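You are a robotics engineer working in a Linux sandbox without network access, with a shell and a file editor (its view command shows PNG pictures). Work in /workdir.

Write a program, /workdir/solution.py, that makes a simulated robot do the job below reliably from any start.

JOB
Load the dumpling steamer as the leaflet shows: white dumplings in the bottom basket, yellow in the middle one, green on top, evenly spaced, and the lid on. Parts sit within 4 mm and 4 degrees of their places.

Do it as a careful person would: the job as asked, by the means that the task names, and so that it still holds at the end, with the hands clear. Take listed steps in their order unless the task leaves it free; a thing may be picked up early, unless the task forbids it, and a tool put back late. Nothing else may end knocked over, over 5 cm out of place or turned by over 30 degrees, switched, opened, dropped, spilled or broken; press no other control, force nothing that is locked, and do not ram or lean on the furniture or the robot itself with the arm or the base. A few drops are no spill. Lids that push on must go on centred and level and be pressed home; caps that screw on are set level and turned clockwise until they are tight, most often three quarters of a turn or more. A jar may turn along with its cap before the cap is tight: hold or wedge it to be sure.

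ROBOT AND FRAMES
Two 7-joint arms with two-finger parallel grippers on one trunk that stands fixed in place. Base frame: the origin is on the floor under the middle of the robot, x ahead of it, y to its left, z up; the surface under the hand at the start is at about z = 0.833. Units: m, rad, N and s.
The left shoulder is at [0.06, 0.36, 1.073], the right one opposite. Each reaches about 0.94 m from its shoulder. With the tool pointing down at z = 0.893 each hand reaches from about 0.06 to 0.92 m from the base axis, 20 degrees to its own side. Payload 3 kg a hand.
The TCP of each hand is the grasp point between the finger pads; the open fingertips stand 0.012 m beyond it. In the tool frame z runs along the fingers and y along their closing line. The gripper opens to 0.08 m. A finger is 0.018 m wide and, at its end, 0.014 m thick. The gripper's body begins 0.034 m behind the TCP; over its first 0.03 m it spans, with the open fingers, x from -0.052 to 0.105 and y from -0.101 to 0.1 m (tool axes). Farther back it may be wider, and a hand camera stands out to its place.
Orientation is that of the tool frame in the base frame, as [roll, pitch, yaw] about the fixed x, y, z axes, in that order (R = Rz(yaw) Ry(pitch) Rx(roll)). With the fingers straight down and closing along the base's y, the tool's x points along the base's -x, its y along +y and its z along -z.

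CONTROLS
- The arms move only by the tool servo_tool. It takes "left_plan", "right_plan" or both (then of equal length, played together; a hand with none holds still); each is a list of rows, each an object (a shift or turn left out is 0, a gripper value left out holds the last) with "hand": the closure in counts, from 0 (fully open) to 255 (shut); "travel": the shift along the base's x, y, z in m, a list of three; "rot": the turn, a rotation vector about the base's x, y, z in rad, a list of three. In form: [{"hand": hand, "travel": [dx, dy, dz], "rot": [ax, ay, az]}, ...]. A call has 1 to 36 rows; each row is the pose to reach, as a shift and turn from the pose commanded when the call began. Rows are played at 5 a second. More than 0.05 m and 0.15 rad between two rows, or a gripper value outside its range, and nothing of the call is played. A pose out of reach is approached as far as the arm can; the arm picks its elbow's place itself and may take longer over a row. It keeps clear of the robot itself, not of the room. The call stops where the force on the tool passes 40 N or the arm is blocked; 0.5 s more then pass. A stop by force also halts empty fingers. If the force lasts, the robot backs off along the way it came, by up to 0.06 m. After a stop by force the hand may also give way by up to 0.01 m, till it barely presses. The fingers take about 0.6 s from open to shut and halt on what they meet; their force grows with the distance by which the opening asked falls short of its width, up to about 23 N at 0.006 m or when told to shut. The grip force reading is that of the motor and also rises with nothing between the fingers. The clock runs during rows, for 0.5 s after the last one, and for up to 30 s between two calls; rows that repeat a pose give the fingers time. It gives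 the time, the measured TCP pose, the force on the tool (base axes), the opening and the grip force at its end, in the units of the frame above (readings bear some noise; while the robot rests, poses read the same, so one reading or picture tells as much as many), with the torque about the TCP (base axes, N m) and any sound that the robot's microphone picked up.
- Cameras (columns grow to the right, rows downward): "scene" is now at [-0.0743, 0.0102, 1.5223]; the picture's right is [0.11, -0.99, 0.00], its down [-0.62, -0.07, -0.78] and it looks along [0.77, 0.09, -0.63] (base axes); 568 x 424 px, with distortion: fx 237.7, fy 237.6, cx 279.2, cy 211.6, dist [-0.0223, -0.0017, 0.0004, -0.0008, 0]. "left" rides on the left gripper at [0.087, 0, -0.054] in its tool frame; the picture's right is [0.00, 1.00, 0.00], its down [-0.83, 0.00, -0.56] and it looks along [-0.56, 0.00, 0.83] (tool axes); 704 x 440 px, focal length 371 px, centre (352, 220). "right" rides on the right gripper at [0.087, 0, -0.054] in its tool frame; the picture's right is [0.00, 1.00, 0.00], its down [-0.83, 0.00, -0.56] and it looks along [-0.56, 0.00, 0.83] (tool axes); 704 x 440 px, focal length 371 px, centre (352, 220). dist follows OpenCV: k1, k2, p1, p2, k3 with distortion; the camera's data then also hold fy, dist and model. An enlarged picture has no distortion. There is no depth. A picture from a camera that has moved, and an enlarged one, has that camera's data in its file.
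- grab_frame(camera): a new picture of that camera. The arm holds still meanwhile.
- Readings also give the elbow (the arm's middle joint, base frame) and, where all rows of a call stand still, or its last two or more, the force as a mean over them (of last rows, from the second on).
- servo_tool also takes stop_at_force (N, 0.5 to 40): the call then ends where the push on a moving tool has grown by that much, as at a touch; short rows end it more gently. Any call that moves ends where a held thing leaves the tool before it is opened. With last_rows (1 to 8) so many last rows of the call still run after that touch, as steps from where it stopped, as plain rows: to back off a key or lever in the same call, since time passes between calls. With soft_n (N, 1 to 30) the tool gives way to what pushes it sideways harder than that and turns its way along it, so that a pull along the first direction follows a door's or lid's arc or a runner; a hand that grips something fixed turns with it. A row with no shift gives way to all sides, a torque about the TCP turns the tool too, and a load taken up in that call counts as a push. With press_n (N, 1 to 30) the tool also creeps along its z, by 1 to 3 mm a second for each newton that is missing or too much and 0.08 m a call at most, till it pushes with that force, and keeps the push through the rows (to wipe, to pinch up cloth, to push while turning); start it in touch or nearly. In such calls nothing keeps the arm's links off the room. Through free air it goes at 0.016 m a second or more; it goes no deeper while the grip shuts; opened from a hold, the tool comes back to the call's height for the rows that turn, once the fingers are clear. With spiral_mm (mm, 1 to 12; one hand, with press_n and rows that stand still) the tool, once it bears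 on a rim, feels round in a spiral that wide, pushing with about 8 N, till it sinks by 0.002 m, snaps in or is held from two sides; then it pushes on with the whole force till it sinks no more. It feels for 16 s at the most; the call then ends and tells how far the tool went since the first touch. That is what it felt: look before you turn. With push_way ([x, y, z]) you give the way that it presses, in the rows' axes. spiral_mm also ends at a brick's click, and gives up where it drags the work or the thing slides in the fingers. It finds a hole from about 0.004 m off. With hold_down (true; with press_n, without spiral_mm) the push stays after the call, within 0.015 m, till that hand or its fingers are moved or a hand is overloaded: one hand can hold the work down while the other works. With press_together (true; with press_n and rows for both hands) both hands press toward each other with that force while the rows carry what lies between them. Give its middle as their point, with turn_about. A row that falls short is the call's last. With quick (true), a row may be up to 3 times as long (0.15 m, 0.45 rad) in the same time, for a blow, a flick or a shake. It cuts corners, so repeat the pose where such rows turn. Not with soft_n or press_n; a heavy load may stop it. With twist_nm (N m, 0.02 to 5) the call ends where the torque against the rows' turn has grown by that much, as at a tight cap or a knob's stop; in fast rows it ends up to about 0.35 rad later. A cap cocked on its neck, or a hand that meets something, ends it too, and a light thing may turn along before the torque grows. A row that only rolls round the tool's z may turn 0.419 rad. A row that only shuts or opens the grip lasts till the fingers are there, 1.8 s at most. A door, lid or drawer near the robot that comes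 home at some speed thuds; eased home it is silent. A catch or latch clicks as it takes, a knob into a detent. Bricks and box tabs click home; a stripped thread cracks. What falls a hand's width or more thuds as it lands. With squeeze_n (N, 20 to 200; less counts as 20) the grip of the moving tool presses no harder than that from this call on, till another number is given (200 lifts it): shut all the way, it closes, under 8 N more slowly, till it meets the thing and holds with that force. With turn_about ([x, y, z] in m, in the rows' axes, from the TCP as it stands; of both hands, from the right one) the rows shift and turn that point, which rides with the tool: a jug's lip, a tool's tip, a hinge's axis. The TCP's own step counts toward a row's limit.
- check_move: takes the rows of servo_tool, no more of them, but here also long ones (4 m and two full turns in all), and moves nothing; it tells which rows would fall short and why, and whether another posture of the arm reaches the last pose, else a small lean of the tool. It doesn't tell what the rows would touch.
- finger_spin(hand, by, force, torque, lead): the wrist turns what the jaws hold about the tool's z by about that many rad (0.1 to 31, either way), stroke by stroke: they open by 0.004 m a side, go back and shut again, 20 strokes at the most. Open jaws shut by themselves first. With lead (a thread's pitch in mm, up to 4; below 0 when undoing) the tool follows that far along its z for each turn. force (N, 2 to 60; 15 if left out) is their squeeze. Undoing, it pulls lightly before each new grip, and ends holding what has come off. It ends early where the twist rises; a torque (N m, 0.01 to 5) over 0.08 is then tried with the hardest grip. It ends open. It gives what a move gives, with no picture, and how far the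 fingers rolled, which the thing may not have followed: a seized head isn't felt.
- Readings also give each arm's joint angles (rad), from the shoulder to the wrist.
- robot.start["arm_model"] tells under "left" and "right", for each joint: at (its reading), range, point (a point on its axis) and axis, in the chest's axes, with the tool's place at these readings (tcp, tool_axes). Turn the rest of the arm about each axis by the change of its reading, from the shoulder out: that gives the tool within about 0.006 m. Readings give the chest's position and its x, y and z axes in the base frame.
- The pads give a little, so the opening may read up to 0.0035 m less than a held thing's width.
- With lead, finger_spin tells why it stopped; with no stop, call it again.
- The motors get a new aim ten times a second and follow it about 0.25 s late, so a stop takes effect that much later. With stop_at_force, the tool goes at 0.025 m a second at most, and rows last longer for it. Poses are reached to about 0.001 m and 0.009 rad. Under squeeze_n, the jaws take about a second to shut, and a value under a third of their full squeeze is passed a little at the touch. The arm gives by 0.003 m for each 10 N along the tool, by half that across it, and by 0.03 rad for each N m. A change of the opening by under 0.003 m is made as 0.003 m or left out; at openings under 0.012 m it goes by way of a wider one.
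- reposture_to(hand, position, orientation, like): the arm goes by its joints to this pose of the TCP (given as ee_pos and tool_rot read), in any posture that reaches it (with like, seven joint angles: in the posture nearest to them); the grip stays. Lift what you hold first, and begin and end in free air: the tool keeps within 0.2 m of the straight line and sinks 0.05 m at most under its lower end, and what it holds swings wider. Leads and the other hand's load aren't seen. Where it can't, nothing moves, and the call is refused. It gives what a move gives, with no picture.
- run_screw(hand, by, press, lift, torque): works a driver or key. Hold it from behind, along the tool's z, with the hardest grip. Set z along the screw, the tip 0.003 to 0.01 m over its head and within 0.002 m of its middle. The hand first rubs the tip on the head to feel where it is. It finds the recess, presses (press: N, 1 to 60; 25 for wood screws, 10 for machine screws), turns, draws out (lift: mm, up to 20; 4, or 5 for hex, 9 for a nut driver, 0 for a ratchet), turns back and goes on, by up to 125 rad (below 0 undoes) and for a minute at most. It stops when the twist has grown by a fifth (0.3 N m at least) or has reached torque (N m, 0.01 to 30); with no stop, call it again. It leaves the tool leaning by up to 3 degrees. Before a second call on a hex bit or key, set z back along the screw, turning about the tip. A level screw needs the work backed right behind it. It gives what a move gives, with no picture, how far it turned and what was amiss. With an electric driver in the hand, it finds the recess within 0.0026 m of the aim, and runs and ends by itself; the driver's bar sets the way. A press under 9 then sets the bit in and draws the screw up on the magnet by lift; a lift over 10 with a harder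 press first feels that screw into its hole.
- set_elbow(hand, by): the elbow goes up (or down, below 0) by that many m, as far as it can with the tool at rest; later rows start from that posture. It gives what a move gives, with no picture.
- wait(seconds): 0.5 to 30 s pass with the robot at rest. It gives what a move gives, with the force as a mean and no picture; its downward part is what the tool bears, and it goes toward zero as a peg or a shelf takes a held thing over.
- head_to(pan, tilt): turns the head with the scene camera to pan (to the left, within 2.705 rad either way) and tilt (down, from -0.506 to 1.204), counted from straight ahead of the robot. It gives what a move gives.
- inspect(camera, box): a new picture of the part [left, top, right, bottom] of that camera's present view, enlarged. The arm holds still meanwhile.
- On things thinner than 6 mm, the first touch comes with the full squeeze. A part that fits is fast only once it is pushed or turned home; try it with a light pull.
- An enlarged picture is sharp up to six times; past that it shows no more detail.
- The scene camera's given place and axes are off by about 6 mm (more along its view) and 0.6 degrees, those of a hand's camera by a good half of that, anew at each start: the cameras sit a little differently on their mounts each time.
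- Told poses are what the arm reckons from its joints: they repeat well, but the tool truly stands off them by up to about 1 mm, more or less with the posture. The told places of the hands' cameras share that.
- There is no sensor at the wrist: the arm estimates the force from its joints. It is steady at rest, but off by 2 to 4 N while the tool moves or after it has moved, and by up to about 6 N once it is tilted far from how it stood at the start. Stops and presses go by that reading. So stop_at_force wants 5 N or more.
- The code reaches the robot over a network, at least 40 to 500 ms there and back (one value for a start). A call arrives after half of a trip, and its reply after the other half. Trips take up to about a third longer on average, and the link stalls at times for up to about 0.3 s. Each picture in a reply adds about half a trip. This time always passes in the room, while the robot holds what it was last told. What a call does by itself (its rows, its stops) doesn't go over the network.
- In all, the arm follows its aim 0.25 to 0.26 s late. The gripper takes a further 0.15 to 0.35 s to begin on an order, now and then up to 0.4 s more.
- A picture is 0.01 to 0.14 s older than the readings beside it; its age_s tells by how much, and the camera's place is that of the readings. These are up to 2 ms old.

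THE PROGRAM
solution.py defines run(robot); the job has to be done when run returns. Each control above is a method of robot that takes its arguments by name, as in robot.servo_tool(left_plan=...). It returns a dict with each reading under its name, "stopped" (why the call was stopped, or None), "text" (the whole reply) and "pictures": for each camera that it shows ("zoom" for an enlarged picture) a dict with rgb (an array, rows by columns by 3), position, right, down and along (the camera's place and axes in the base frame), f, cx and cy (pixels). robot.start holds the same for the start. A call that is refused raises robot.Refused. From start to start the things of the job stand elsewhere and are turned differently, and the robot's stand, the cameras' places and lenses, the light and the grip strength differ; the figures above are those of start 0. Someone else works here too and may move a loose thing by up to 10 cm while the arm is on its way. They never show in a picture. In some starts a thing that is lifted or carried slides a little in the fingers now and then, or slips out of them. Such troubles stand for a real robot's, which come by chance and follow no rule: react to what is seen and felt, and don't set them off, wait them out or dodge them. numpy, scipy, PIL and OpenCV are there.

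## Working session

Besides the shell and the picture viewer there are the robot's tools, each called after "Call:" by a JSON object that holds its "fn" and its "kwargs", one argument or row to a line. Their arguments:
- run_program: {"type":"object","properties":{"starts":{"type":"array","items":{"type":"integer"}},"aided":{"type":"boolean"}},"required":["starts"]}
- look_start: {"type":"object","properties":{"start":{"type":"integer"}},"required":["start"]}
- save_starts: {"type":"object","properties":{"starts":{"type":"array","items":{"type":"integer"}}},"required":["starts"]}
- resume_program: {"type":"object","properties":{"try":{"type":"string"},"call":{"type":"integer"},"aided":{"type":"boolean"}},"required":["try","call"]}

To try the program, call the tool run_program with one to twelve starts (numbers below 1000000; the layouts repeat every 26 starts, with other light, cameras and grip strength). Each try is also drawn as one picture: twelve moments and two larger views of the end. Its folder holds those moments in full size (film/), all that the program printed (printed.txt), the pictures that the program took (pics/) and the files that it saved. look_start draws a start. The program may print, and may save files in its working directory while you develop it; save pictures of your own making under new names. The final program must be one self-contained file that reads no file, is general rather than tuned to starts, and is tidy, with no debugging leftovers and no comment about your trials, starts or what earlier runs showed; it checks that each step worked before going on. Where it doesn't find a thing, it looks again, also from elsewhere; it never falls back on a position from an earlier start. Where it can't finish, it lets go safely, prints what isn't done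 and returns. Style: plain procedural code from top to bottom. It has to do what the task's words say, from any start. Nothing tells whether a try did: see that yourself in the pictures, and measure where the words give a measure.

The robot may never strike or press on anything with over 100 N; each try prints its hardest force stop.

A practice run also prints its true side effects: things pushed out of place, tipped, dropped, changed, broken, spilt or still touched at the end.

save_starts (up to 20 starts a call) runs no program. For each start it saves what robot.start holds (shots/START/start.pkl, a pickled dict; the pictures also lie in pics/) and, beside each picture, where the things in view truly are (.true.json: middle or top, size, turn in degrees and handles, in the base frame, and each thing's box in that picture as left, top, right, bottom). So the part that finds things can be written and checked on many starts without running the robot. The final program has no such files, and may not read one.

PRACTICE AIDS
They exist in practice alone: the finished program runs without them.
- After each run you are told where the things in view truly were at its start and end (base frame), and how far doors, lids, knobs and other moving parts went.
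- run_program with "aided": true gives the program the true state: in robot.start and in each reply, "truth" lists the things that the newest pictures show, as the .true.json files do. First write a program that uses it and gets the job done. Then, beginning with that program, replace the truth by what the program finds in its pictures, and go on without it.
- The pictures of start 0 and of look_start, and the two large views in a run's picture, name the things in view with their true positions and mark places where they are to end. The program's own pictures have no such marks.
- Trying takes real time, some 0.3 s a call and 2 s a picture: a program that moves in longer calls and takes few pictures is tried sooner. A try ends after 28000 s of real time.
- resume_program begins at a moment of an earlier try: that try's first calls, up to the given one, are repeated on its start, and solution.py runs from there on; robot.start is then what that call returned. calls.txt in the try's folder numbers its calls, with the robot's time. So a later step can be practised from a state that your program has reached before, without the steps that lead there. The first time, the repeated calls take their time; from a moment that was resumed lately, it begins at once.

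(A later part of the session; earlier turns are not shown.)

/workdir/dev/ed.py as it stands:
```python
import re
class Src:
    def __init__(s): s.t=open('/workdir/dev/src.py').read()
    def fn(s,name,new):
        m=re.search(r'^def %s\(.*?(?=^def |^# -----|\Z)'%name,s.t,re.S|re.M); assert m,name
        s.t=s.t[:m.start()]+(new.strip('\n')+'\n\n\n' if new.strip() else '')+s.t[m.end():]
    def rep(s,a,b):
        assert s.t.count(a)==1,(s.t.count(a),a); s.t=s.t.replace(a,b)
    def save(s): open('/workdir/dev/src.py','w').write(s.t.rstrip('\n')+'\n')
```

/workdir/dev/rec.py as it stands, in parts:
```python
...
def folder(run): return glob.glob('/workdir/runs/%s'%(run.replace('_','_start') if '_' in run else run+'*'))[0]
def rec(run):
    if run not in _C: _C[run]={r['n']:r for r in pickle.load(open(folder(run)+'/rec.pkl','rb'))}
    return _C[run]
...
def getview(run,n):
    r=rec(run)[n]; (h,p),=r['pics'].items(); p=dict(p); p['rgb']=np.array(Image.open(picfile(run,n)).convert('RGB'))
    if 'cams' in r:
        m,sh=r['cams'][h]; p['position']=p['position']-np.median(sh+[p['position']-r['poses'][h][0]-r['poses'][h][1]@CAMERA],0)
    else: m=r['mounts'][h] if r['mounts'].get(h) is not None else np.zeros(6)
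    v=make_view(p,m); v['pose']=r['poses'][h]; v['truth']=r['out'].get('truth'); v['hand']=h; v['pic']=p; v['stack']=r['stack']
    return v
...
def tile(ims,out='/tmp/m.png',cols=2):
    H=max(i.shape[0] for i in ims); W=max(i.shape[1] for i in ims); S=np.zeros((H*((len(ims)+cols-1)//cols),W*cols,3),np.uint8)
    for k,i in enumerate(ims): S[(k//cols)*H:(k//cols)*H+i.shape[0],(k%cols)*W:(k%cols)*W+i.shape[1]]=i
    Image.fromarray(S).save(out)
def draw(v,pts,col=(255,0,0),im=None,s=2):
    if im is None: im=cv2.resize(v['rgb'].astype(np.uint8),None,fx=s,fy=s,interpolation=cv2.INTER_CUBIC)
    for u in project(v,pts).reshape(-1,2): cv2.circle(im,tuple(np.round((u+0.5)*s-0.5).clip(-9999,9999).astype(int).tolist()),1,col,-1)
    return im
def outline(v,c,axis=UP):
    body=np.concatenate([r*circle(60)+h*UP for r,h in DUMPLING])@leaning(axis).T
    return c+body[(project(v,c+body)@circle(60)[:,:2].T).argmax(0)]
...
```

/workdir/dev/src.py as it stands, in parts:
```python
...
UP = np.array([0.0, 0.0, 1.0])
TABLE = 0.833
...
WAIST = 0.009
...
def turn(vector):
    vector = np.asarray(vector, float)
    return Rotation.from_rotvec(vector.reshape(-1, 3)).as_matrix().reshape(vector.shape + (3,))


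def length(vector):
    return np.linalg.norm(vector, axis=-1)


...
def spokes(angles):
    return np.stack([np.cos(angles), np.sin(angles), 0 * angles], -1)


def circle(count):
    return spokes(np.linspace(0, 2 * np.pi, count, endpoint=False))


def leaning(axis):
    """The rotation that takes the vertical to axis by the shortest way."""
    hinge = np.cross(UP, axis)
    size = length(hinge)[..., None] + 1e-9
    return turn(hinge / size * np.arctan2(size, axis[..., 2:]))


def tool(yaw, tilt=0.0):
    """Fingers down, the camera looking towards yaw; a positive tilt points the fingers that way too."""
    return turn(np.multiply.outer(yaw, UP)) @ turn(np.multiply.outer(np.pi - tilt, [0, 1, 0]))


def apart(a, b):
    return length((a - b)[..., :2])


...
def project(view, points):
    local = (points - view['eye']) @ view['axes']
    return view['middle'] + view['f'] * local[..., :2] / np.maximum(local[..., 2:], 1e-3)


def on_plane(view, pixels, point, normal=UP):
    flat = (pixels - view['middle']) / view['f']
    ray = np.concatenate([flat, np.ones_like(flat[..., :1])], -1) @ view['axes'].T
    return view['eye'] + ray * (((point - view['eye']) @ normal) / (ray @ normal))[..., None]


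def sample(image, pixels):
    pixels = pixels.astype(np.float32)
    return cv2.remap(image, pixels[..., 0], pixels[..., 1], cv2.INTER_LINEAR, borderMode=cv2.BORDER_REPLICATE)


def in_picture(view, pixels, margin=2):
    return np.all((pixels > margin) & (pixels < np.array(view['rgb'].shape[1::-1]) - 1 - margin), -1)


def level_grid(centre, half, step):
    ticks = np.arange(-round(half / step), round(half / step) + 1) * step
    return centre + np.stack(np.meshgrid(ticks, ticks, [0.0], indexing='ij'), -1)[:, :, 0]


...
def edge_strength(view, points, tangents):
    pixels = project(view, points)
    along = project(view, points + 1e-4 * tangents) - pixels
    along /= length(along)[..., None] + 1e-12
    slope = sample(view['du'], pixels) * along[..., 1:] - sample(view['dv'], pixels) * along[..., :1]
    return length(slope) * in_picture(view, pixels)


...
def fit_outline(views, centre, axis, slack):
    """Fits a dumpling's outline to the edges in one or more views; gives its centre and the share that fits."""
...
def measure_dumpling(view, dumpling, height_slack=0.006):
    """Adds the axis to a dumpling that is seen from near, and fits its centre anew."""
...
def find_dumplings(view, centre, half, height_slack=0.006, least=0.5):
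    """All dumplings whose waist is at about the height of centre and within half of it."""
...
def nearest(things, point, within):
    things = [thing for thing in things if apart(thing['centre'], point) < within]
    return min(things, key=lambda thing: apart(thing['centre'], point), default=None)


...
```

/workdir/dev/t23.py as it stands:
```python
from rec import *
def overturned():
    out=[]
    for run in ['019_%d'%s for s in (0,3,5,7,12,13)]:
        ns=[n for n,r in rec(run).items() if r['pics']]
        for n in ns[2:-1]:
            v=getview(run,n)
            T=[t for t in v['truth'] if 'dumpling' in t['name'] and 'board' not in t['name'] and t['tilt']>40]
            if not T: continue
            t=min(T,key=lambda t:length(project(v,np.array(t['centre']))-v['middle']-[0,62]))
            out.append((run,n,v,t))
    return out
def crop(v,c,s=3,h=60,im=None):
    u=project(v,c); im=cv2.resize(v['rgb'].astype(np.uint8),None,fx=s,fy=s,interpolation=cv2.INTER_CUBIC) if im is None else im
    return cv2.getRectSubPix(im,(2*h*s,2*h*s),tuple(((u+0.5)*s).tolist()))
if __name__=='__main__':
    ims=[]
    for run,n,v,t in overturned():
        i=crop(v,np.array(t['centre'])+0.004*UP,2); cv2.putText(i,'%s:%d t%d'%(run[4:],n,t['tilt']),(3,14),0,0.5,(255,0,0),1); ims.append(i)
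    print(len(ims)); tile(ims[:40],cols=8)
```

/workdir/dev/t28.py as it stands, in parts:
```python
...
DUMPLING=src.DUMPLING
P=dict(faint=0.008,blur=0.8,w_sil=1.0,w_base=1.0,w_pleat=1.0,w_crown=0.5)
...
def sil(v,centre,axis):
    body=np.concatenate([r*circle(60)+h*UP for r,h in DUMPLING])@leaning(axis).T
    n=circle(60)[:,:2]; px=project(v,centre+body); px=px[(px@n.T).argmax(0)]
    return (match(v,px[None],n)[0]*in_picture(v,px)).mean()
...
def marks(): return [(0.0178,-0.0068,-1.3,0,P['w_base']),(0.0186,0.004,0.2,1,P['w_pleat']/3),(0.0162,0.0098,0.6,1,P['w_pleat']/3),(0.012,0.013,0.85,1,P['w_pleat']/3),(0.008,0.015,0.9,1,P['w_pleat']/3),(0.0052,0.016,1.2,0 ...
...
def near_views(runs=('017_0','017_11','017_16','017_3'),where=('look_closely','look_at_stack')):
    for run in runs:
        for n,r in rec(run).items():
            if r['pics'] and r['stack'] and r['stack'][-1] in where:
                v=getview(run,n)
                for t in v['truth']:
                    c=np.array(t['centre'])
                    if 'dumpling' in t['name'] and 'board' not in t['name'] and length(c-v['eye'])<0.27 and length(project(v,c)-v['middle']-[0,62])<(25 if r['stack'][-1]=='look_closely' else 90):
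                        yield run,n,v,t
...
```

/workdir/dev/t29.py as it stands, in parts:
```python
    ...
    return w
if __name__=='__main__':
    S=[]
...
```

View /tmp/m.png

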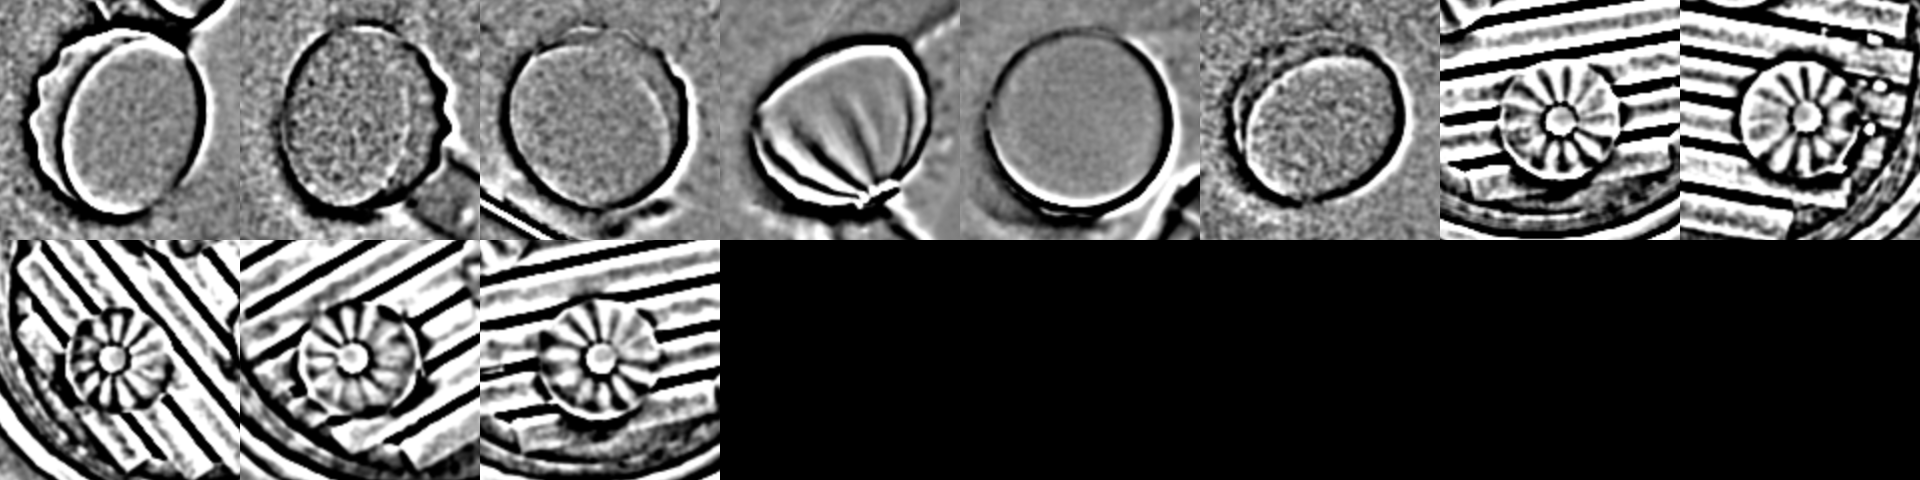

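```bash
cd /workdir/dev && export OMP_NUM_THREADS=1 OPENBLAS_NUM_THREADS=1 && sed -i "s/length(project(v,c)-v\['middle'\]-\[0,62\])<(25 if r\['stack'\]\[-1\]=='look_closely' else 90)/length(project(v,c)-v['middle'])<130/" t28.py && python t29.py | tail -1 && cat > t30.py <<'E'
from t28 import *
from multiprocessing import Pool
import sys
S=pickle.load(open('t29.pkl','rb'))
P.update(cost=0.2,hp=1.0,sig=1.0,faint=0.004,cost_base=0.0,w_crown=0.3)
def prep(v):
    g=cv2.GaussianBlur(v['rgb'],(0,0),P['sig']); 
    detail=g@np.float32([[0.58,2,1],[0.58,0,-2],[0.58,-2,1]]); detail[...,1:]=cv2.GaussianBlur(detail[...,1:],(0,0),0.8)
    detail-=P['hp']*cv2.GaussianBlur(detail,(0,0),3.5)
    s=(cv2.Sobel(detail,cv2.CV_32F,1,0)+1j*cv2.Sobel(detail,cv2.CV_32F,0,1))/(8*(cv2.GaussianBlur(v['rgb'].mean(-1),(0,0),10)[...,None]+12))
    e=(s**2).sum(-1)/((abs(s)**2).sum(-1)+P['faint']**2)
    v['edges']=cv2.GaussianBlur(np.dstack([e.real,e.imag]).astype(np.float32),(0,0),P['blur']); return v
def find_axis(v,middle):
    sight=(v['eye']-middle)/length(v['eye']-middle); best=sight; normals=circle(24)[:,:2]
    for spacing,half,step in ((0.2,3.14,0.001),(0.05,0.2,0.0004)):
        leans=level_grid(np.zeros(3),half,spacing).reshape(-1,3)
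        axes=turn(leans[length(leans)<half])[:,:,2]@leaning(best).T
        out=circle(24)@leaning(axes).transpose(0,2,1); up=axes[:,None]; c=middle-0.003*up
        body=project(v,np.concatenate([c+r*out+h*up for r,h in DUMPLING],1))
        pix=[np.take_along_axis(body,(body@normals.T).argmax(1)[...,None],1)]; vote=[np.tile(P['w_sil']*(normals@[1,-1j])**2,(len(axes),1))]
        cost=0
        for r,h,slope,mer,w in marks():
            p=c+r*out+h*up; facing=(np.cos(slope)*out+np.sin(slope)*up)@sight
            t=np.cos(slope)*up-np.sin(slope)*out if mer else np.cross(up,out)
            pix.append(project(v,p)); t=(project(v,p+1e-4*t)-pix[-1])@[1,-1j]
            inner=(np.max(body@normals.T,1)[:,None]-pix[-1]@normals.T).min(-1)>3
            vote.append(-w*(t/abs(t))**2*(facing>0.15)*inner); cost=cost+abs(vote[-1]).mean(1)*P['cost' if h>0 else 'cost_base']
        pix,vote=np.concatenate(pix,1),np.concatenate(vote,1); vote=np.dstack([vote.real,-vote.imag]).astype(np.float32); pix=pix.astype(np.float32)
        shifts=level_grid(np.zeros(3),3*step,step).reshape(-1,3)@v['axes'].T
        sc=np.array([np.einsum('ijk,ijk->i',sample(v['edges'],pix+s.astype(np.float32)),vote)/24-cost for s in project(v,middle+shifts)-project(v,middle)])
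        i,j=np.unravel_index(sc.argmax(),sc.shape)
        if half>3: rival=sc.max(0)[axes@axes[j]<np.cos(0.6)].max()
        best,middle=axes[j],middle+shifts[i]
    return best,middle-0.003*best,sc.max(),rival
def one(k):
    i,v,t,d=S[k]; prep(v); c=np.array(t['centre']); slack=[0.01,0.01,0.001 if c[2]>0.9 else 0.006]
    a,cc,s,rv=find_axis(v,d['centre']+0.003*UP)
    if a[2]<0.98:
        cc,_=fit_outline([v],cc,a,slack); a,cc,s,rv=find_axis(v,cc+0.003*a)
    cc,_=fit_outline([v],cc,a,slack)
    return np.degrees(np.arccos(a[2])),np.degrees(np.arctan2(a[1],a[0])),s,rv,(cc+0.005*a-c)*1e3,a,cc
def trial(show=False,**kw):
    P.update(kw); idx=[k for k,s in enumerate(S) if s[2]['tilt']>40 or k%3==0 or show]
    with Pool(2) as pool: R=pool.map(one,idx)
    up=[r for k,r in zip(idx,R) if S[k][2]['tilt']<40]; ov=[(r,S[k]) for k,r in zip(idx,R) if S[k][2]['tilt']>40]
    print(kw,'up lean mean %.1f max %.1f margin min %.2f score min %.2f'%(np.mean([r[0] for r in up]),max(r[0] for r in up),min(r[2]-r[3] for r in up),min(r[2] for r in up)),'| bad',[(s[0][4:],round(r[0])) for r,s in ov if abs(r[0]-s[2]['tilt'])>12],flush=True)
    if show:
        ims=[]
        for r,(n,v,t,d) in ov:
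            print(n,t['tilt'],np.round(r[:4],2),np.round(r[4],1)); a,cc=r[5:]
            im=draw(v,outline(v,cc,a),s=2); im=draw(v,cc-0.0068*a+0.0178*circle(30)@leaning(a).T,(0,0,255),im)
            i=crop(v,cc,2,im=im); cv2.putText(i,'%s t%d'%(n[4:],t['tilt']),(3,14),0,0.5,(255,0,0),1); ims.append(i)
        tile(ims,cols=8)
if __name__=='__main__':
    trial(); trial(cost=0.1); trial(cost=0.3); trial(cost=0.2,hp=0.7); trial(hp=1.0,sig=0.8); trial(sig=1.3); trial(sig=1.0,faint=0.008); trial(faint=0.002); trial(faint=0.004,cost_base=0.1)
E
time python t30.py
```

```text
192 29 [22, 27]
{} up lean mean 127.2 max 175.9 margin min 0.02 score min 0.75 | bad [('0:72', 171), ('3:62', 152), ('3:65', 154), ('5:60', 153), ('5:63', 175), ('12:63', 104), ('12:64', 106), ('12:65', 102), ('12:67', 155), ('12:70', 154), ('12:76', 140), ('13:63', 157), ('13:66', 163), ('13:71', 170), ('13:74', 154)]
{'cost': 0.1} up lean mean 70.7 max 175.9 margin min 0.02 score min 0.82 | bad [('0:72', 171), ('3:62', 152), ('3:65', 154), ('5:60', 153), ('5:63', 175), ('12:63', 104), ('12:64', 106), ('12:65', 102), ('12:67', 155), ('12:70', 154), ('12:76', 140), ('13:63', 157), ('13:66', 163), ('13:71', 170), ('13:74', 154)]
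{'cost': 0.3} up lean mean 147.6 max 175.9 margin min 0.00 score min 0.71 | bad [('0:72', 171), ('3:62', 152), ('3:65', 154), ('5:60', 153), ('5:63', 175), ('12:63', 134), ('12:64', 106), ('12:65', 102), ('12:67', 155), ('12:70', 154), ('12:76', 140), ('13:63', 157), ('13:66', 163), ('13:71', 170), ('13:74', 154)]
{'cost': 0.2, 'hp': 0.7} up lean mean 139.2 max 176.4 margin min 0.01 score min 0.85 | bad [('0:72', 169), ('0:75', 152), ('0:81', 166), ('3:62', 152), ('3:65', 151), ('5:60', 172), ('12:63', 104), ('12:64', 146), ('12:65', 102), ('12:73', 167), ('12:76', 163), ('13:74', 158)]
{'hp': 1.0, 'sig': 0.8} up lean mean 128.7 max 175.9 margin min -0.01 score min 0.73 | bad [('0:72', 150), ('3:62', 152), ('3:65', 150), ('5:60', 165), ('5:63', 164), ('12:63', 103), ('12:64', 103), ('12:65', 106), ('12:67', 155), ('12:70', 154), ('12:76', 140), ('13:63', 157), ('13:66', 155), ('13:71', 170), ('13:74', 154)]
{'sig': 1.3} up lean mean 122.7 max 177.5 margin min 0.02 score min 0.75 | bad [('0:72', 150), ('0:75', 154), ('3:62', 152), ('3:65', 154), ('5:60', 153), ('12:63', 102), ('12:64', 106), ('12:65', 102), ('12:70', 154), ('12:73', 166), ('12:76', 144), ('13:60', 161), ('13:63', 157), ('13:66', 152), ('13:71', 170), ('13:74', 155)]
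{'sig': 1.0, 'faint': 0.008} up lean mean 128.6 max 175.9 margin min 0.01 score min 0.74 | bad [('0:72', 171), ('3:62', 152), ('3:65', 152), ('5:60', 169), ('5:63', 164), ('12:63', 104), ('12:64', 103), ('12:65', 102), ('12:67', 155), ('12:70', 154), ('12:73', 160), ('12:76', 144), ('13:63', 157), ('13:66', 159), ('13:71', 170), ('13:74', 154)]
{'faint': 0.002} up lean mean 127.2 max 175.9 margin min 0.02 score min 0.75 | bad [('0:72', 150), ('3:62', 152), ('3:65', 154), ('5:60', 153), ('5:63', 175), ('12:63', 104), ('12:64', 106), ('12:65', 102), ('12:67', 152), ('12:70', 154), ('12:76', 140), ('13:63', 163), ('13:66', 163), ('13:71', 170), ('13:74', 154)]
{'faint': 0.004, 'cost_base': 0.1} up lean mean 112.9 max 175.9 margin min 0.02 score min 0.72 | bad [('0:72', 171), ('3:62', 152), ('5:60', 153), ('5:63', 175), ('12:63', 104), ('12:64', 103), ('12:65', 102), ('12:67', 155), ('12:70', 154), ('12:76', 140), ('13:63', 157), ('13:66', 163), ('13:71', 170), ('13:74', 154)]
real	2m36.777s
user	4m48.443s
sys	0m8.950s
```

```bash
cd /workdir/dev && export OMP_NUM_THREADS=1 OPENBLAS_NUM_THREADS=1 && cat > t31.py <<'E'
from t28 import *
from multiprocessing import Pool
S=pickle.load(open('t29.pkl','rb'))
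P.update(fs=0.03,fr=0.01,wr=0.5,wp=1.0,off=0.4,wb=0.0,flat=0.0)
def find_lie(view,middle):
    axes=np.concatenate([np.sin(tilt)*circle(36)+np.cos(tilt)*UP for tilt in np.radians([87,139,179])])
    out,up=circle(36)@leaning(axes).transpose(0,2,1),axes[:,None]
    normals=circle(36)@view['axes'].T
    body=np.concatenate([r*out+(h-0.003)*up for r,h in DUMPLING],1)
    px=project(view,middle+body); reach=px@circle(36)[:,:2].T
    outline=np.take_along_axis(body,reach.argmax(1)[...,None],1)
    inner=(reach.max(1)[:,None]-reach).min(-1)>2.5
    sight=(view['eye']-middle)/length(view['eye']-middle)
    rim=inner[:,36:72]&(axes[:,2:]<-0.5); front=(out@sight>0.3)
    rnd=np.cross(up,out); best=(-9,)
    per={}
    for shift in level_grid(np.zeros(3),0.003,0.00075).reshape(-1,3)@view['axes'].T:
        def edges(points,tangents,faint):
            p=edge_strength(view,middle+shift+points,tangents); return p/(p+faint)
        a=edges(outline,np.cross(view['axes'][:,2],normals),P['fs']).mean(1)
        b=((edges(body[:,36:72],rnd,P['fr'])*rim).sum(1)+P['off']*3)/(rim.sum(1)+3)
        pl=((edges(body[:,144:180],out-1.3*up,P['fr'])-edges(body[:,144:180],rnd,P['fr']))*front).sum(1)/(front.sum(1)+1)
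        sc=a+P['wr']*b+P['wp']*pl*(axes[:,2]>-0.5)
        k=sc.argmax()
        for g in range(3): per[g]=max(per.get(g,0),sc[36*g:36*g+36].max())
        if sc[k]>best[0]: best=(sc[k],axes[k],middle+shift-0.003*axes[k],per)
    return best
def one(k):
    i,v,t,d=S[k]; c=np.array(t['centre']); slack=[0.01,0.01,0.006]
    cc,a=d['centre']+P['flat']*UP,UP
    for _ in range(2):
        s,a,cc,per=find_lie(v,cc+0.003*a); cc,_=fit_outline([v],cc,a,slack)
    return np.degrees(np.arccos(a[2])),np.degrees(np.arctan2(a[1],a[0])),s,per,(cc+0.005*a-c)*1e3,a,cc
def trial(show=False,**kw):
    P.update(kw); idx=[k for k,s in enumerate(S) if s[2]['tilt']>40]
    with Pool(2) as pool: R=pool.map(one,idx)
    ov=[(r,S[k]) for k,r in zip(idx,R)]
    print(kw,'| bad',[(s[0][4:],round(r[0])) for r,s in ov if abs(r[0]-s[2]['tilt'])>12],flush=True)
    if show:
        ims=[]
        for r,(n,v,t,d) in ov:
            print(n,t['tilt'],np.round(r[:2]),np.round(list(r[3].values()),2),np.round(r[4],1)); a,cc=r[5:]
            im=draw(v,outline(v,cc,a),s=2); im=draw(v,cc-0.0068*a+0.0178*circle(30)@leaning(a).T,(0,0,255),im)
            i=crop(v,cc,2,im=im); cv2.putText(i,'%s t%d'%(n[4:],t['tilt']),(3,14),0,0.5,(255,0,0),1); ims.append(i)
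        tile(ims,cols=8)
if __name__=='__main__':
    trial(True)
E
time python t31.py
```

```text
{} | bad [('0:72', 179), ('0:75', 87), ('3:62', 179), ('3:65', 179), ('5:60', 179), ('5:63', 179), ('12:70', 87)]
019_0:60 138 [139.   0.] [1.01 1.18 1.05] [ 0.2 -1.2 -0.4]
019_0:63 138 [139.   0.] [1.03 1.18 1.06] [ 0.4 -1.8 -0.5]
019_0:66 138 [139.  40.] [1.01 1.15 1.01] [-0.8  0.  -0.9]
019_0:69 138 [139.  40.] [0.98 1.12 1.01] [-0.7 -0.2 -0.7]
019_0:72 138 [179.  40.] [1.02 1.09 1.09] [ 2.1  0.9 -3.3]
019_0:75 138 [87. 90.] [1.05 1.05 1.04] [1.8 4.9 1.3]
019_0:78 138 [139.   0.] [1.   1.22 1.05] [ 0.3 -1.3 -0.7]
019_0:81 138 [139.   0.] [1.02 1.19 1.06] [ 0.2 -1.3 -0.6]
019_3:62 138 [179. 140.] [1.09 1.15 1.16] [ 2.2  2.4 -2.3]
019_3:65 138 [179. 140.] [1.05 1.1  1.13] [ 2.6  2.6 -1.7]
019_5:60 138 [ 179. -110.] [1.13 1.21 1.24] [ 0.1  3.  -3.3]
019_5:63 138 [ 179. -100.] [1.12 1.22 1.24] [ 0.1  3.  -2.8]
019_7:60 137 [139. 100.] [0.99 1.16 0.99] [-0.2  0.6 -2.1]
019_12:60 87 [ 87. 150.] [1.15 0.91 0.92] [ 0.  -0.4 -2.6]
019_12:63 87 [ 87. 140.] [1.24 0.96 0.95] [ 0.7  0.  -1.8]
019_12:64 87 [ 87. 140.] [1.26 0.94 0.92] [ 0.5  0.1 -1.3]
019_12:65 87 [ 87. 150.] [1.24 0.95 0.95] [ 0.3 -1.  -4.2]
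019_12:67 138 [ 139. -140.] [0.98 1.09 1.06] [-0.5 -0.7 -2.5]
019_12:70 138 [ 87. 160.] [1.03 0.97 0.95] [-1.6  3.8  3.7]
019_12:73 180 [179. -60.] [1.11 1.09 1.26] [ 0.2 -0.3 -1.2]
019_12:76 180 [179. -60.] [1.05 1.09 1.24] [ 0.4 -0.2 -1.4]
019_13:60 138 [139.  60.] [1.11 1.27 1.23] [-0.7  0.5 -2. ]
019_13:63 138 [139.  60.] [1.11 1.27 1.2 ] [-0.4  0.5 -2.4]
019_13:66 138 [139.  50.] [1.04 1.2  1.1 ] [-0.8  0.6 -0.2]
019_13:69 138 [139.  50.] [1.01 1.24 1.11] [-0.6  0.3 -0.6]
019_13:71 138 [139. -30.] [1.12 1.22 1.21] [-1.3  0.2 -1.8]
019_13:74 138 [139. -40.] [1.08 1.25 1.21] [-1.4 -0.5 -2.1]
019_13:77 138 [139.  60.] [1.05 1.26 1.14] [-1.1  0.1 -2.6]
019_13:80 138 [139.  60.] [1.11 1.25 1.11] [-0.8 -0.2 -2.3]
real	0m9.280s
user	0m14.800s
sys	0m0.507s
```

View /tmp/m.png

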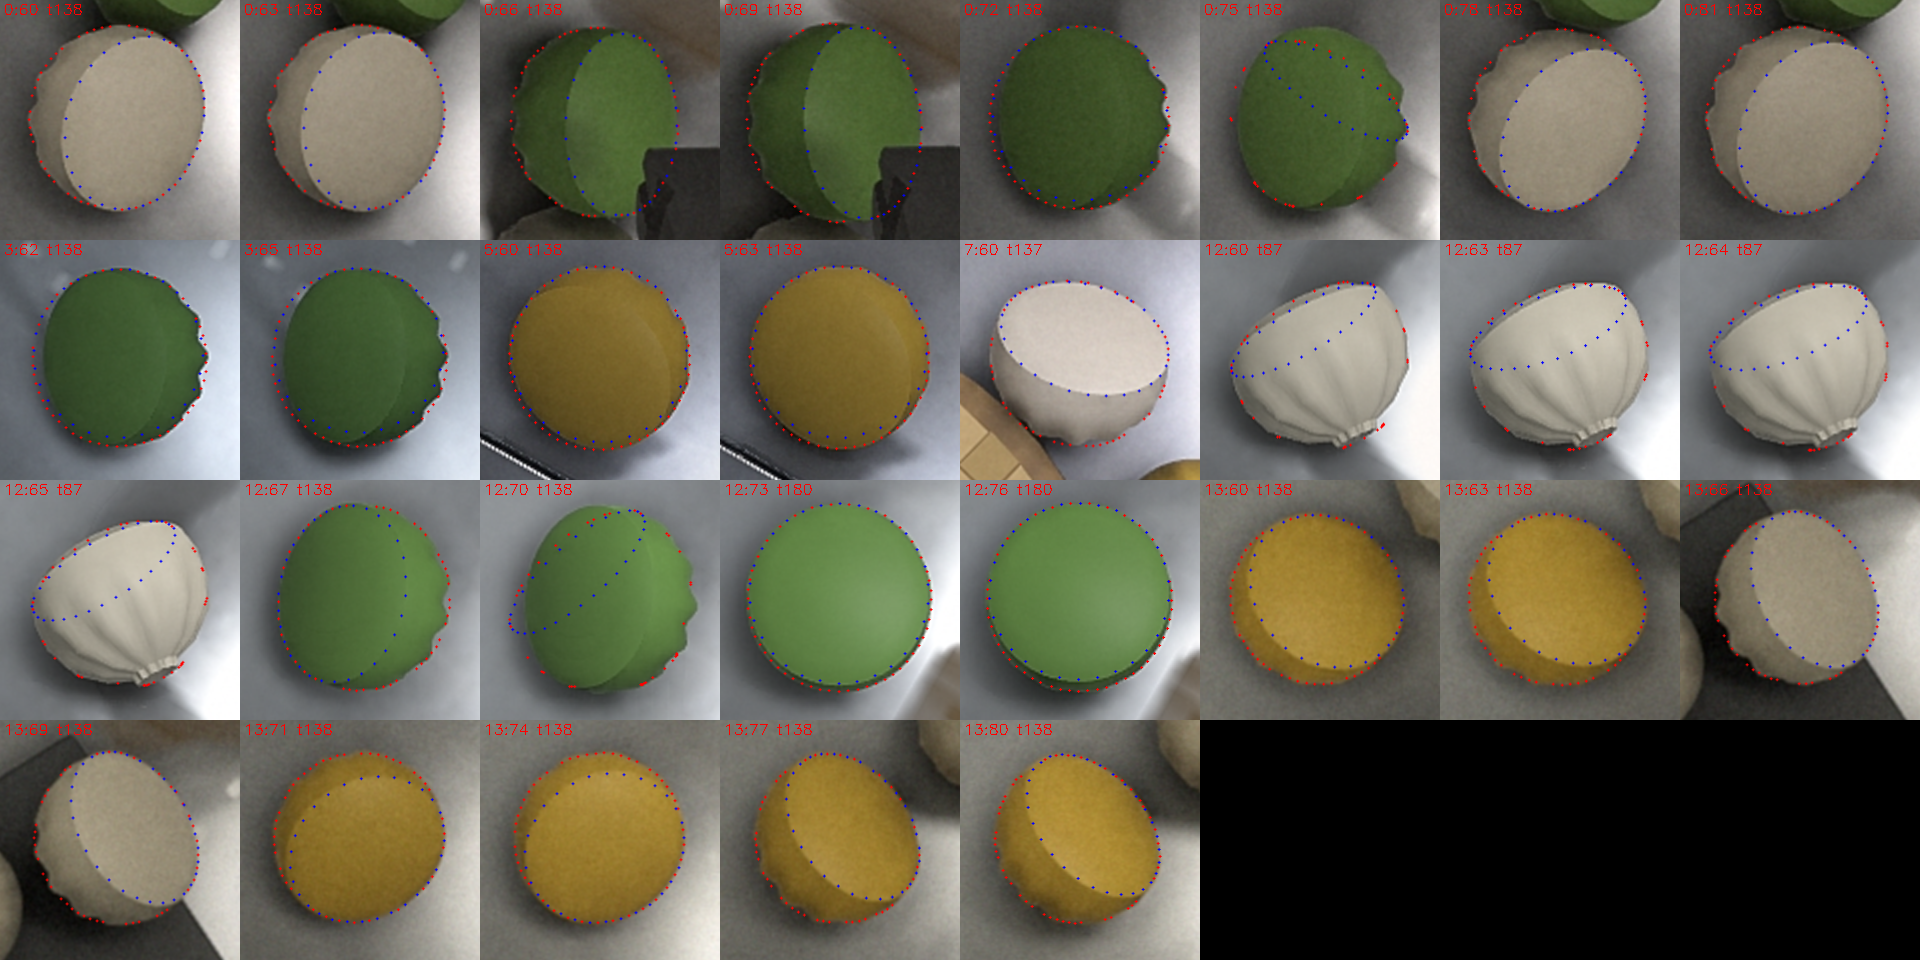

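```bash
cd /workdir/dev && export OMP_NUM_THREADS=1 OPENBLAS_NUM_THREADS=1 && cat > t31.py <<'E'
from t28 import *
from multiprocessing import Pool
S=pickle.load(open('t29.pkl','rb'))
P.update(fs=0.03,fr=0.01,wr=0.5,wp=1.0,off=0.3,margin=5,sm=1.0,pl0=0.1,step=0.0005)
def edge_slopes(view, points, tangents):
    pixels = project(view, points)
    along = project(view, points + 1e-4 * tangents) - pixels
    along /= length(along)[..., None] + 1e-12
    return (sample(view['du'], pixels) * along[..., 1:] - sample(view['dv'], pixels) * along[..., :1])*in_picture(view, pixels)[...,None]
def find_lie(view,middle,floor):
    axes=np.concatenate([np.sin(tilt)*circle(48)+np.cos(tilt)*UP for tilt in np.radians([87,139,179])])
    out,up=circle(36)@leaning(axes).transpose(0,2,1),axes[:,None]
    normals=circle(36)@view['axes'].T
    body=np.concatenate([r*out+h*up for r,h in DUMPLING],1)
    centres=np.array([on_plane(view,project(view,middle-0.003*a),(floor-b[:,2].min())*UP) for a,b in zip(axes,body)])
    body+=centres[:,None]
    px=project(view,body); reach=px@circle(36)[:,:2].T
    outline=np.take_along_axis(body,reach.argmax(1)[...,None],1)
    inner=(reach.max(1)[:,None]-reach).min(-1)>P['margin']
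    sight=(view['eye']-middle)/length(view['eye']-middle)
    rim=inner[:,36:72]&(axes[:,2:]<-0.5); front=(out@sight>0.3)
    rnd=np.cross(up,out); best=(-9,)
    per={}
    for shift in level_grid(np.zeros(3),0.0035,P['step']).reshape(-1,3):
        def edges(points,tangents,faint,sm=0.01):
            p=length(gaussian_filter1d(edge_slopes(view,shift+points,tangents),sm,1,mode='wrap')); return p/(p+faint)
        a=edges(outline,np.cross(view['axes'][:,2],normals),P['fs']).mean(1)
        b=((edges(body[:,36:72],rnd,P['fr'],P['sm'])*rim).sum(1)+P['off']*3)/(rim.sum(1)+3)
        pl=((edges(body[:,144:180],out-1.3*up,P['fr'])-edges(body[:,144:180],rnd,P['fr'])-P['pl0'])*front).sum(1)/(front.sum(1)+1)
        sc=a+P['wr']*b+P['wp']*pl*(axes[:,2]>-0.5)
        k=sc.argmax()
        for g in range(3): per[g]=max(per.get(g,0),sc[48*g:48*g+48].max())
        if sc[k]>best[0]: best=(sc[k],axes[k],centres[k]+shift,per)
    return best
def one(k):
    i,v,t,d=S[k]; c=np.array(t['centre']); slack=[0.01,0.01,0.006]
    s,a,cc,per=find_lie(v,d['centre']+0.003*UP,TABLE)
    return np.degrees(np.arccos(a[2])),np.degrees(np.arctan2(a[1],a[0])),s,per,(cc+0.005*a-c)*1e3,a,cc
def trial(show=False,**kw):
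    P.update(kw); idx=[k for k,s in enumerate(S) if s[2]['tilt']>40]
    with Pool(2) as pool: R=pool.map(one,idx)
    ov=[(r,S[k]) for k,r in zip(idx,R)]
    mg=[ (lambda g:r[3][g]-max(r[3][h] for h in range(3) if h!=g))(int(s[2]['tilt']>100)+int(s[2]['tilt']>160)) for r,s in ov]
    print(kw,'margins',np.round(sorted(mg)[:6],2),'| bad',[(s[0][4:],round(r[0])) for r,s in ov if abs(r[0]-s[2]['tilt'])>12],flush=True)
    if show:
        ims=[]
        for r,(n,v,t,d) in ov:
            print(n,t['tilt'],np.round(r[:2]),np.round(list(r[3].values()),2),np.round(r[4],1)); a,cc=r[5:]
            im=draw(v,outline(v,cc,a),s=2); im=draw(v,cc-0.0068*a+0.0178*circle(30)@leaning(a).T,(0,0,255),im)
            i=crop(v,cc,2,im=im); cv2.putText(i,'%s t%d'%(n[4:],t['tilt']),(3,14),0,0.5,(255,0,0),1); ims.append(i)
        tile(ims,cols=8)
if __name__=='__main__':
    trial(); trial(sm=2.0); trial(sm=1.0,fr=0.005); trial(fr=0.01,fs=0.06); trial(wr=1.0);  trial(wr=0.5,fs=0.03,margin=3); trial(True,margin=5,step=0.0007)
E
time python t31.py
```

```text
{} margins [-0.08  0.06  0.07  0.08  0.09  0.09] | bad [('12:73', 139)]
{'sm': 2.0} margins [-0.09  0.05  0.07  0.07  0.08  0.08] | bad [('12:73', 139)]
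{'sm': 1.0, 'fr': 0.005} margins [-0.14  0.05  0.05  0.06  0.07  0.07] | bad [('12:73', 139)]
{'fr': 0.01, 'fs': 0.06} margins [-0.09  0.06  0.07  0.07  0.08  0.08] | bad [('12:73', 139)]
{'wr': 1.0} margins [-0.14 -0.14 -0.13 -0.1  -0.1   0.06] | bad [('12:60', 139), ('12:63', 139), ('12:64', 139), ('12:65', 139), ('12:73', 139)]
{'wr': 0.5, 'fs': 0.03, 'margin': 3} margins [-0.01  0.01  0.02  0.03  0.03  0.04] | bad [('5:60', 179)]
{'margin': 5, 'step': 0.0007} margins [-0.08  0.05  0.06  0.08  0.08  0.09] | bad [('12:73', 139)]
019_0:60 138 [139.  -8.] [0.87 1.17 0.84] [ 0.5 -1.7  0.3]
019_0:63 138 [139.  -8.] [0.87 1.18 0.98] [ 0.6 -1.7  0.3]
019_0:66 138 [139.  37.] [0.88 1.17 0.98] [-0.2 -0.4  0.3]
019_0:69 138 [139.  37.] [0.82 1.12 0.95] [-0.7 -0.2  0.3]
019_0:72 138 [ 139. -135.] [0.87 1.07 0.87] [-0.7 -1.2  0.2]
019_0:75 138 [ 139. -135.] [0.85 1.05 0.97] [-0.8 -1.1  0.2]
019_0:78 138 [139.  -8.] [0.88 1.14 0.85] [ 0.6 -1.8  0.3]
019_0:81 138 [139.   0.] [0.86 1.14 0.84] [ 0.4 -1.4  0.3]
019_3:62 138 [ 139. -135.] [0.93 1.14 0.92] [-0.3  0.2  0.2]
019_3:65 138 [ 139. -135.] [0.93 1.11 1.05] [-0.3  0.5  0.2]
019_5:60 138 [139. -98.] [1.   1.16 0.97] [-0.6  0.   0.3]
019_5:63 138 [139. -98.] [1.01 1.2  1.15] [-0.3  0.2  0.3]
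019_7:60 137 [139. 105.] [0.78 1.1  0.72] [-0.9  0.6  0.2]
019_12:60 87 [ 87. 150.] [1.02 0.94 0.82] [ 1.1 -1.   0.3]
019_12:63 87 [ 87. 142.] [1.08 0.95 0.92] [ 0.7 -0.2  0.3]
019_12:64 87 [ 87. 142.] [1.07 0.95 0.92] [ 0.6 -0.2  0.3]
019_12:65 87 [ 87. 142.] [1.05 0.95 0.93] [-0.3  0.5  0.3]
019_12:67 138 [ 139. -143.] [0.87 0.99 0.81] [-1.1 -0.3  0.3]
019_12:70 138 [ 139. -143.] [0.86 1.06 0.96] [-0.9 -0.2  0.3]
019_12:73 180 [139. -90.] [0.95 1.06 0.98] [-0.1 -3.7  0.3]
019_12:76 180 [179.  37.] [0.96 1.05 1.17] [0.3 0.7 0.1]
019_13:60 138 [139.  60.] [0.98 1.24 1.12] [-0.9  0.   0.3]
019_13:63 138 [139.  60.] [0.94 1.24 1.1 ] [-1.2  0.2  0.3]
019_13:66 138 [139.  45.] [0.86 1.09 0.89] [ 0.7 -0.8 -7.8]
019_13:69 138 [139.  45.] [0.89 1.1  1.  ] [ 1.4 -2.1 -7.8]
019_13:71 138 [139. -38.] [0.96 1.23 0.92] [-1.5  0.   0.3]
019_13:74 138 [139. -38.] [1.   1.23 1.12] [-1.6  0.   0.3]
019_13:77 138 [139.  60.] [0.91 1.22 0.87] [-1.   0.8  0.3]
019_13:80 138 [139.  60.] [0.9  1.2  1.03] [-0.8  0.7  0.3]
real	1m26.275s
user	2m34.459s
sys	0m1.046s
```

```bash
cd /workdir/dev && export OMP_NUM_THREADS=1 OPENBLAS_NUM_THREADS=1 && cat > t32.py <<'E'
from t28 import *
import re
from collections import defaultdict
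A=defaultdict(list); rng=np.random.default_rng(0)
def sils(v,c,axis):
    out=[]
    for faint,blur in ((0.008,0.01),(0.016,0.01),(0.03,0.01)):
        P.update(faint=faint,blur=blur); prep(v); out.append(sil(v,c,axis))
    return out
for run in ('017_0','017_11','017_16','017_3'):
    L=open(folder(run)+'/log.txt').read().split('\n')
    plans=[(int(l.split()[0]),float(re.search(r'depth (\S+)',l)[1]),[float(x) for x in re.search(r'put (\S+)',l)[1].split('/')]) for l in L if '< plan_dumpling PLAN' in l]
    for n,r in rec(run).items():
        if r['pics'] and r['stack'][-1] in('sight_basket','sight_dumpling'):
            v=getview(run,n); here,R=v['pose']; depth,put=[p[1:] for p in plans if p[0]<=n][-1]
            c=here+R[:,2]*depth; axis=R@tool(*np.radians(put)).T@UP
            f,s=fit_outline([v],c,axis,[0.003]*3)
            A['held' if r['stack'][-1]=='sight_basket' else 'empty'].append([s]+sils(v,f,axis))
            if r['stack'][-1]=='sight_dumpling':
                T=[np.array(t['centre'])-0.005*UP for t in v['truth'] if 'dumpling' in t['name'] and 'board' not in t['name']]
                c=min(T,key=lambda c:apart(c,here))
                if apart(c,here)>0.02: continue
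                f,s=fit_outline([v],c+0.001*rng.normal(size=3),UP,[0.01,0.01,0.004]); A['there'].append([s]+sils(v,f,UP))
                for k in range(4):
                    g=c+spokes(np.array(rng.uniform(0,6.3)))*rng.uniform(0.012,0.05)
                    if min(apart(g,t) for t in T)<0.01 or not in_picture(v,project(v,g),40): continue
                    f,s=fit_outline([v],g,UP,[0.01,0.01,0.004])
                    if apart(f,g)<0.006: A['gone'].append([s]+sils(v,f,UP))
for k,a in A.items():
    print(k,len(a)); print(np.round(np.percentile(a,[0,5,50,95,100],axis=0).T,2))
E
time python t32.py
```

```text
empty 40
[[ 0.2   0.23  0.41  0.6   0.62]
 [-0.08 -0.06  0.08  0.23  0.34]
 [-0.06 -0.05  0.08  0.2   0.29]
 [-0.06 -0.03  0.06  0.17  0.24]]
there 39
[[0.78 0.86 0.93 0.98 1.  ]
 [0.69 0.75 0.87 0.91 0.92]
 [0.67 0.72 0.87 0.91 0.91]
 [0.62 0.67 0.85 0.9  0.9 ]]
gone 151
[[ 0.12  0.18  0.38  0.53  0.63]
 [-0.18 -0.13  0.03  0.18  0.36]
 [-0.16 -0.12  0.02  0.16  0.32]
 [-0.13 -0.09  0.01  0.13  0.26]]
held 37
[[0.63 0.7  0.8  0.91 0.93]
 [0.46 0.54 0.67 0.8  0.84]
 [0.46 0.52 0.66 0.79 0.82]
 [0.44 0.49 0.63 0.77 0.8 ]]
real	0m26.453s
user	0m26.117s
sys	0m0.216s
```

```bash
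cd /workdir/dev && cp src.py src_v3.py && export OMP_NUM_THREADS=1 OPENBLAS_NUM_THREADS=1 && python - <<'E'
from ed import Src
s=Src()
s.fn('fit_outline','''
def fit_outline(views, centre, axis, slack):
    """Fits a dumpling's outline to the edges in one or more views.

    Gives its centre, and how plainly the edges of the first view run along the outline: about 0 by chance, 1 at best.
    """
    normals = circle(60)[:, :2]
    body = np.concatenate([radius * circle(60) + height * UP for radius, height in DUMPLING]) @ leaning(axis).T
    start = centre
    for width in (0.004, 0.002, 0.0012):
        seen = []
        for view in views:
            scale = view['f'] / ((centre - view['eye']) @ view['axes'][:, 2])
            outline = body[(project(view, centre + body) @ normals.T).argmax(0)]
            shifts = np.linspace(-1, 1, 41) * max(width * scale, 2)
            pixels = project(view, centre + outline)[:, None] + normals[:, None] * shifts[:, None]
            power = slope(view, pixels, normals[:, None])
            best = power.argmax(1)
            good = (best > 0) & (best < len(shifts) - 1) & (power.max(1) > 0.012)
            seen.append((view, outline[good], pixels[good, best[good]], normals[good] / scale))

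        def misses(trial):
            gaps = np.concatenate([((project(view, trial + outline) - pixels) * normal).sum(1)
                                   for view, outline, pixels, normal in seen]) / 0.0006
            return np.r_[gaps / np.sqrt(1 + gaps ** 2), (trial - start) / slack]
        centre = least_squares(misses, centre, x_scale=0.001, max_nfev=30).x
    pixels = project(views[0], centre + body)
    across, along = (slope(views[0], pixels[None, (pixels @ normals.T).argmax(0)], way) ** 2
                     for way in (normals, np.roll(normals, 15, 0)))
    return centre, np.mean((across - along) / (across + along + 0.016 ** 2))
''')
s.fn('edge_strength','''
def slope(view, pixels, ways):
    """How fast brightness and colour change at these pixels, in these directions."""
    change = sample(view['du'], pixels) * ways[..., :1] + sample(view['dv'], pixels) * ways[..., 1:]
    return length(change) * in_picture(view, pixels)


def edge_strength(view, points, tangents):
    pixels = project(view, points)
    along = project(view, points + 1e-4 * tangents) - pixels
    return slope(view, pixels, along[..., ::-1] * [1, -1] / (length(along)[..., None] + 1e-12))
''')
s.save()
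E
cat > t33.py <<'E'
from rec import *
from collections import defaultdict
from multiprocessing import Pool
NEW=[(0.0150,-0.009),(0.0178,-0.0068),(0.0191,0.0),(0.0186,0.004),(0.0162,0.0098),(0.010,0.0152),(0.0050,0.019)]
PR={'old':list(DUMPLING),'new':NEW,'new2':[(0.0150,-0.009),(0.0178,-0.0068),(0.0190,0.0),(0.0183,0.004),(0.0157,0.0098),(0.0095,0.0148),(0.0050,0.0185)]}
def work(run):
    A=defaultdict(list); last=None
    for n,r in rec(run).items():
        if not r['pics'] or not r['stack']: continue
        if r['stack'][-1]=='look_closely': last=n
        if r['stack'][-1] not in('sight_dumpling','look_at_stack'): continue
        v=getview(run,n); T=[np.array(t['centre'])-0.005*UP for t in v['truth'] if 'dumpling' in t['name'] and 'board' not in t['name'] and t['tilt']<3]
        for name,prof in PR.items():
            src.DUMPLING[:]=prof
            if r['stack'][-1]=='sight_dumpling':
                c=min(T,key=lambda c:apart(c,v['pose'][0])); w=getview(run,last)
                d=nearest(find_dumplings(w,np.r_[c[:2],TABLE+WAIST+0.005],0.03),c,0.01)
                if d is None: continue
                measure_dumpling(w,d); A[name,'mono'].append(np.r_[(d['centre']-c)*1e3,d['support'],d['crown']])
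                f,s=fit_outline([v,w],d['centre'],UP,[0.01,0.01,0.004]); A[name,'stereo'].append(np.r_[(f-c)*1e3,s,0])
            else:
                B=[t for t in v['truth'] if 'basket' in t['name'] and t['centre'][2]>0.9]
                if not B or any('lid' in t['name'] and t['centre'][2]>1 for t in v['truth']): continue
                b=np.array(max(B,key=lambda t:t['centre'][2])['centre'])
                for c in T:
                    if abs(c[2]+0.008-b[2])<0.005:
                        d=nearest(find_dumplings(v,c,0.02,0.001,0.35),c,0.01)
                        if d is None: print('nf',name,run,n); continue
                        measure_dumpling(v,d,0.001); A[name,'inside'].append(np.r_[(d['centre']-c)*1e3,d['support'],d['crown']])
    return A
with Pool(2) as p: R=p.map(work,['017_0','017_11','017_16','017_3'])
for k in sorted(R[0],key=lambda k:k[::-1]):
    a=np.concatenate([r[k] for r in R]); print(k,len(a),'mean',a.mean(0).round(2),'sd',a.std(0).round(2),'min sup/crown',a[:,3:].min(0).round(2),'max xy %.1f'%length(a[:,:2]).max())
E
time python t33.py
```

```text
('new', 'inside') 122 mean [-0.15  0.   -0.16  0.86  0.54] sd [0.65 0.6  0.97 0.06 0.07] min sup/crown [0.72 0.34] max xy 2.5
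('new2', 'inside') 122 mean [-0.2   0.02  1.07  0.87  0.54] sd [0.63 0.65 1.1  0.06 0.07] min sup/crown [0.73 0.34] max xy 2.6
('old', 'inside') 122 mean [-0.14  0.   -0.48  0.86  0.54] sd [0.65 0.6  0.89 0.06 0.07] min sup/crown [0.71 0.35] max xy 2.5
('new', 'mono') 38 mean [-0.25  0.08  0.13  0.96  0.68] sd [0.31 0.4  0.62 0.03 0.06] min sup/crown [0.84 0.5 ] max xy 1.1
('new2', 'mono') 38 mean [-0.3   0.04  1.64  0.96  0.66] sd [0.38 0.41 0.6  0.03 0.07] min sup/crown [0.84 0.48] max xy 1.1
('old', 'mono') 38 mean [-0.25  0.08 -0.28  0.96  0.68] sd [0.32 0.4  0.63 0.03 0.06] min sup/crown [0.84 0.5 ] max xy 1.1
('new', 'stereo') 38 mean [-0.27  0.03  0.39  0.87  0.  ] sd [0.33 0.38 0.43 0.04 0.  ] min sup/crown [0.75 0.  ] max xy 1.1
('new2', 'stereo') 38 mean [-0.32  0.06  0.97  0.87  0.  ] sd [0.36 0.39 0.46 0.04 0.  ] min sup/crown [0.74 0.  ] max xy 1.1
('old', 'stereo') 38 mean [-0.28  0.03 -0.13  0.87  0.  ] sd [0.34 0.39 0.43 0.04 0.  ] min sup/crown [0.78 0.  ] max xy 1.0
real	1m1.005s
user	1m59.798s
sys	0m0.595s
```

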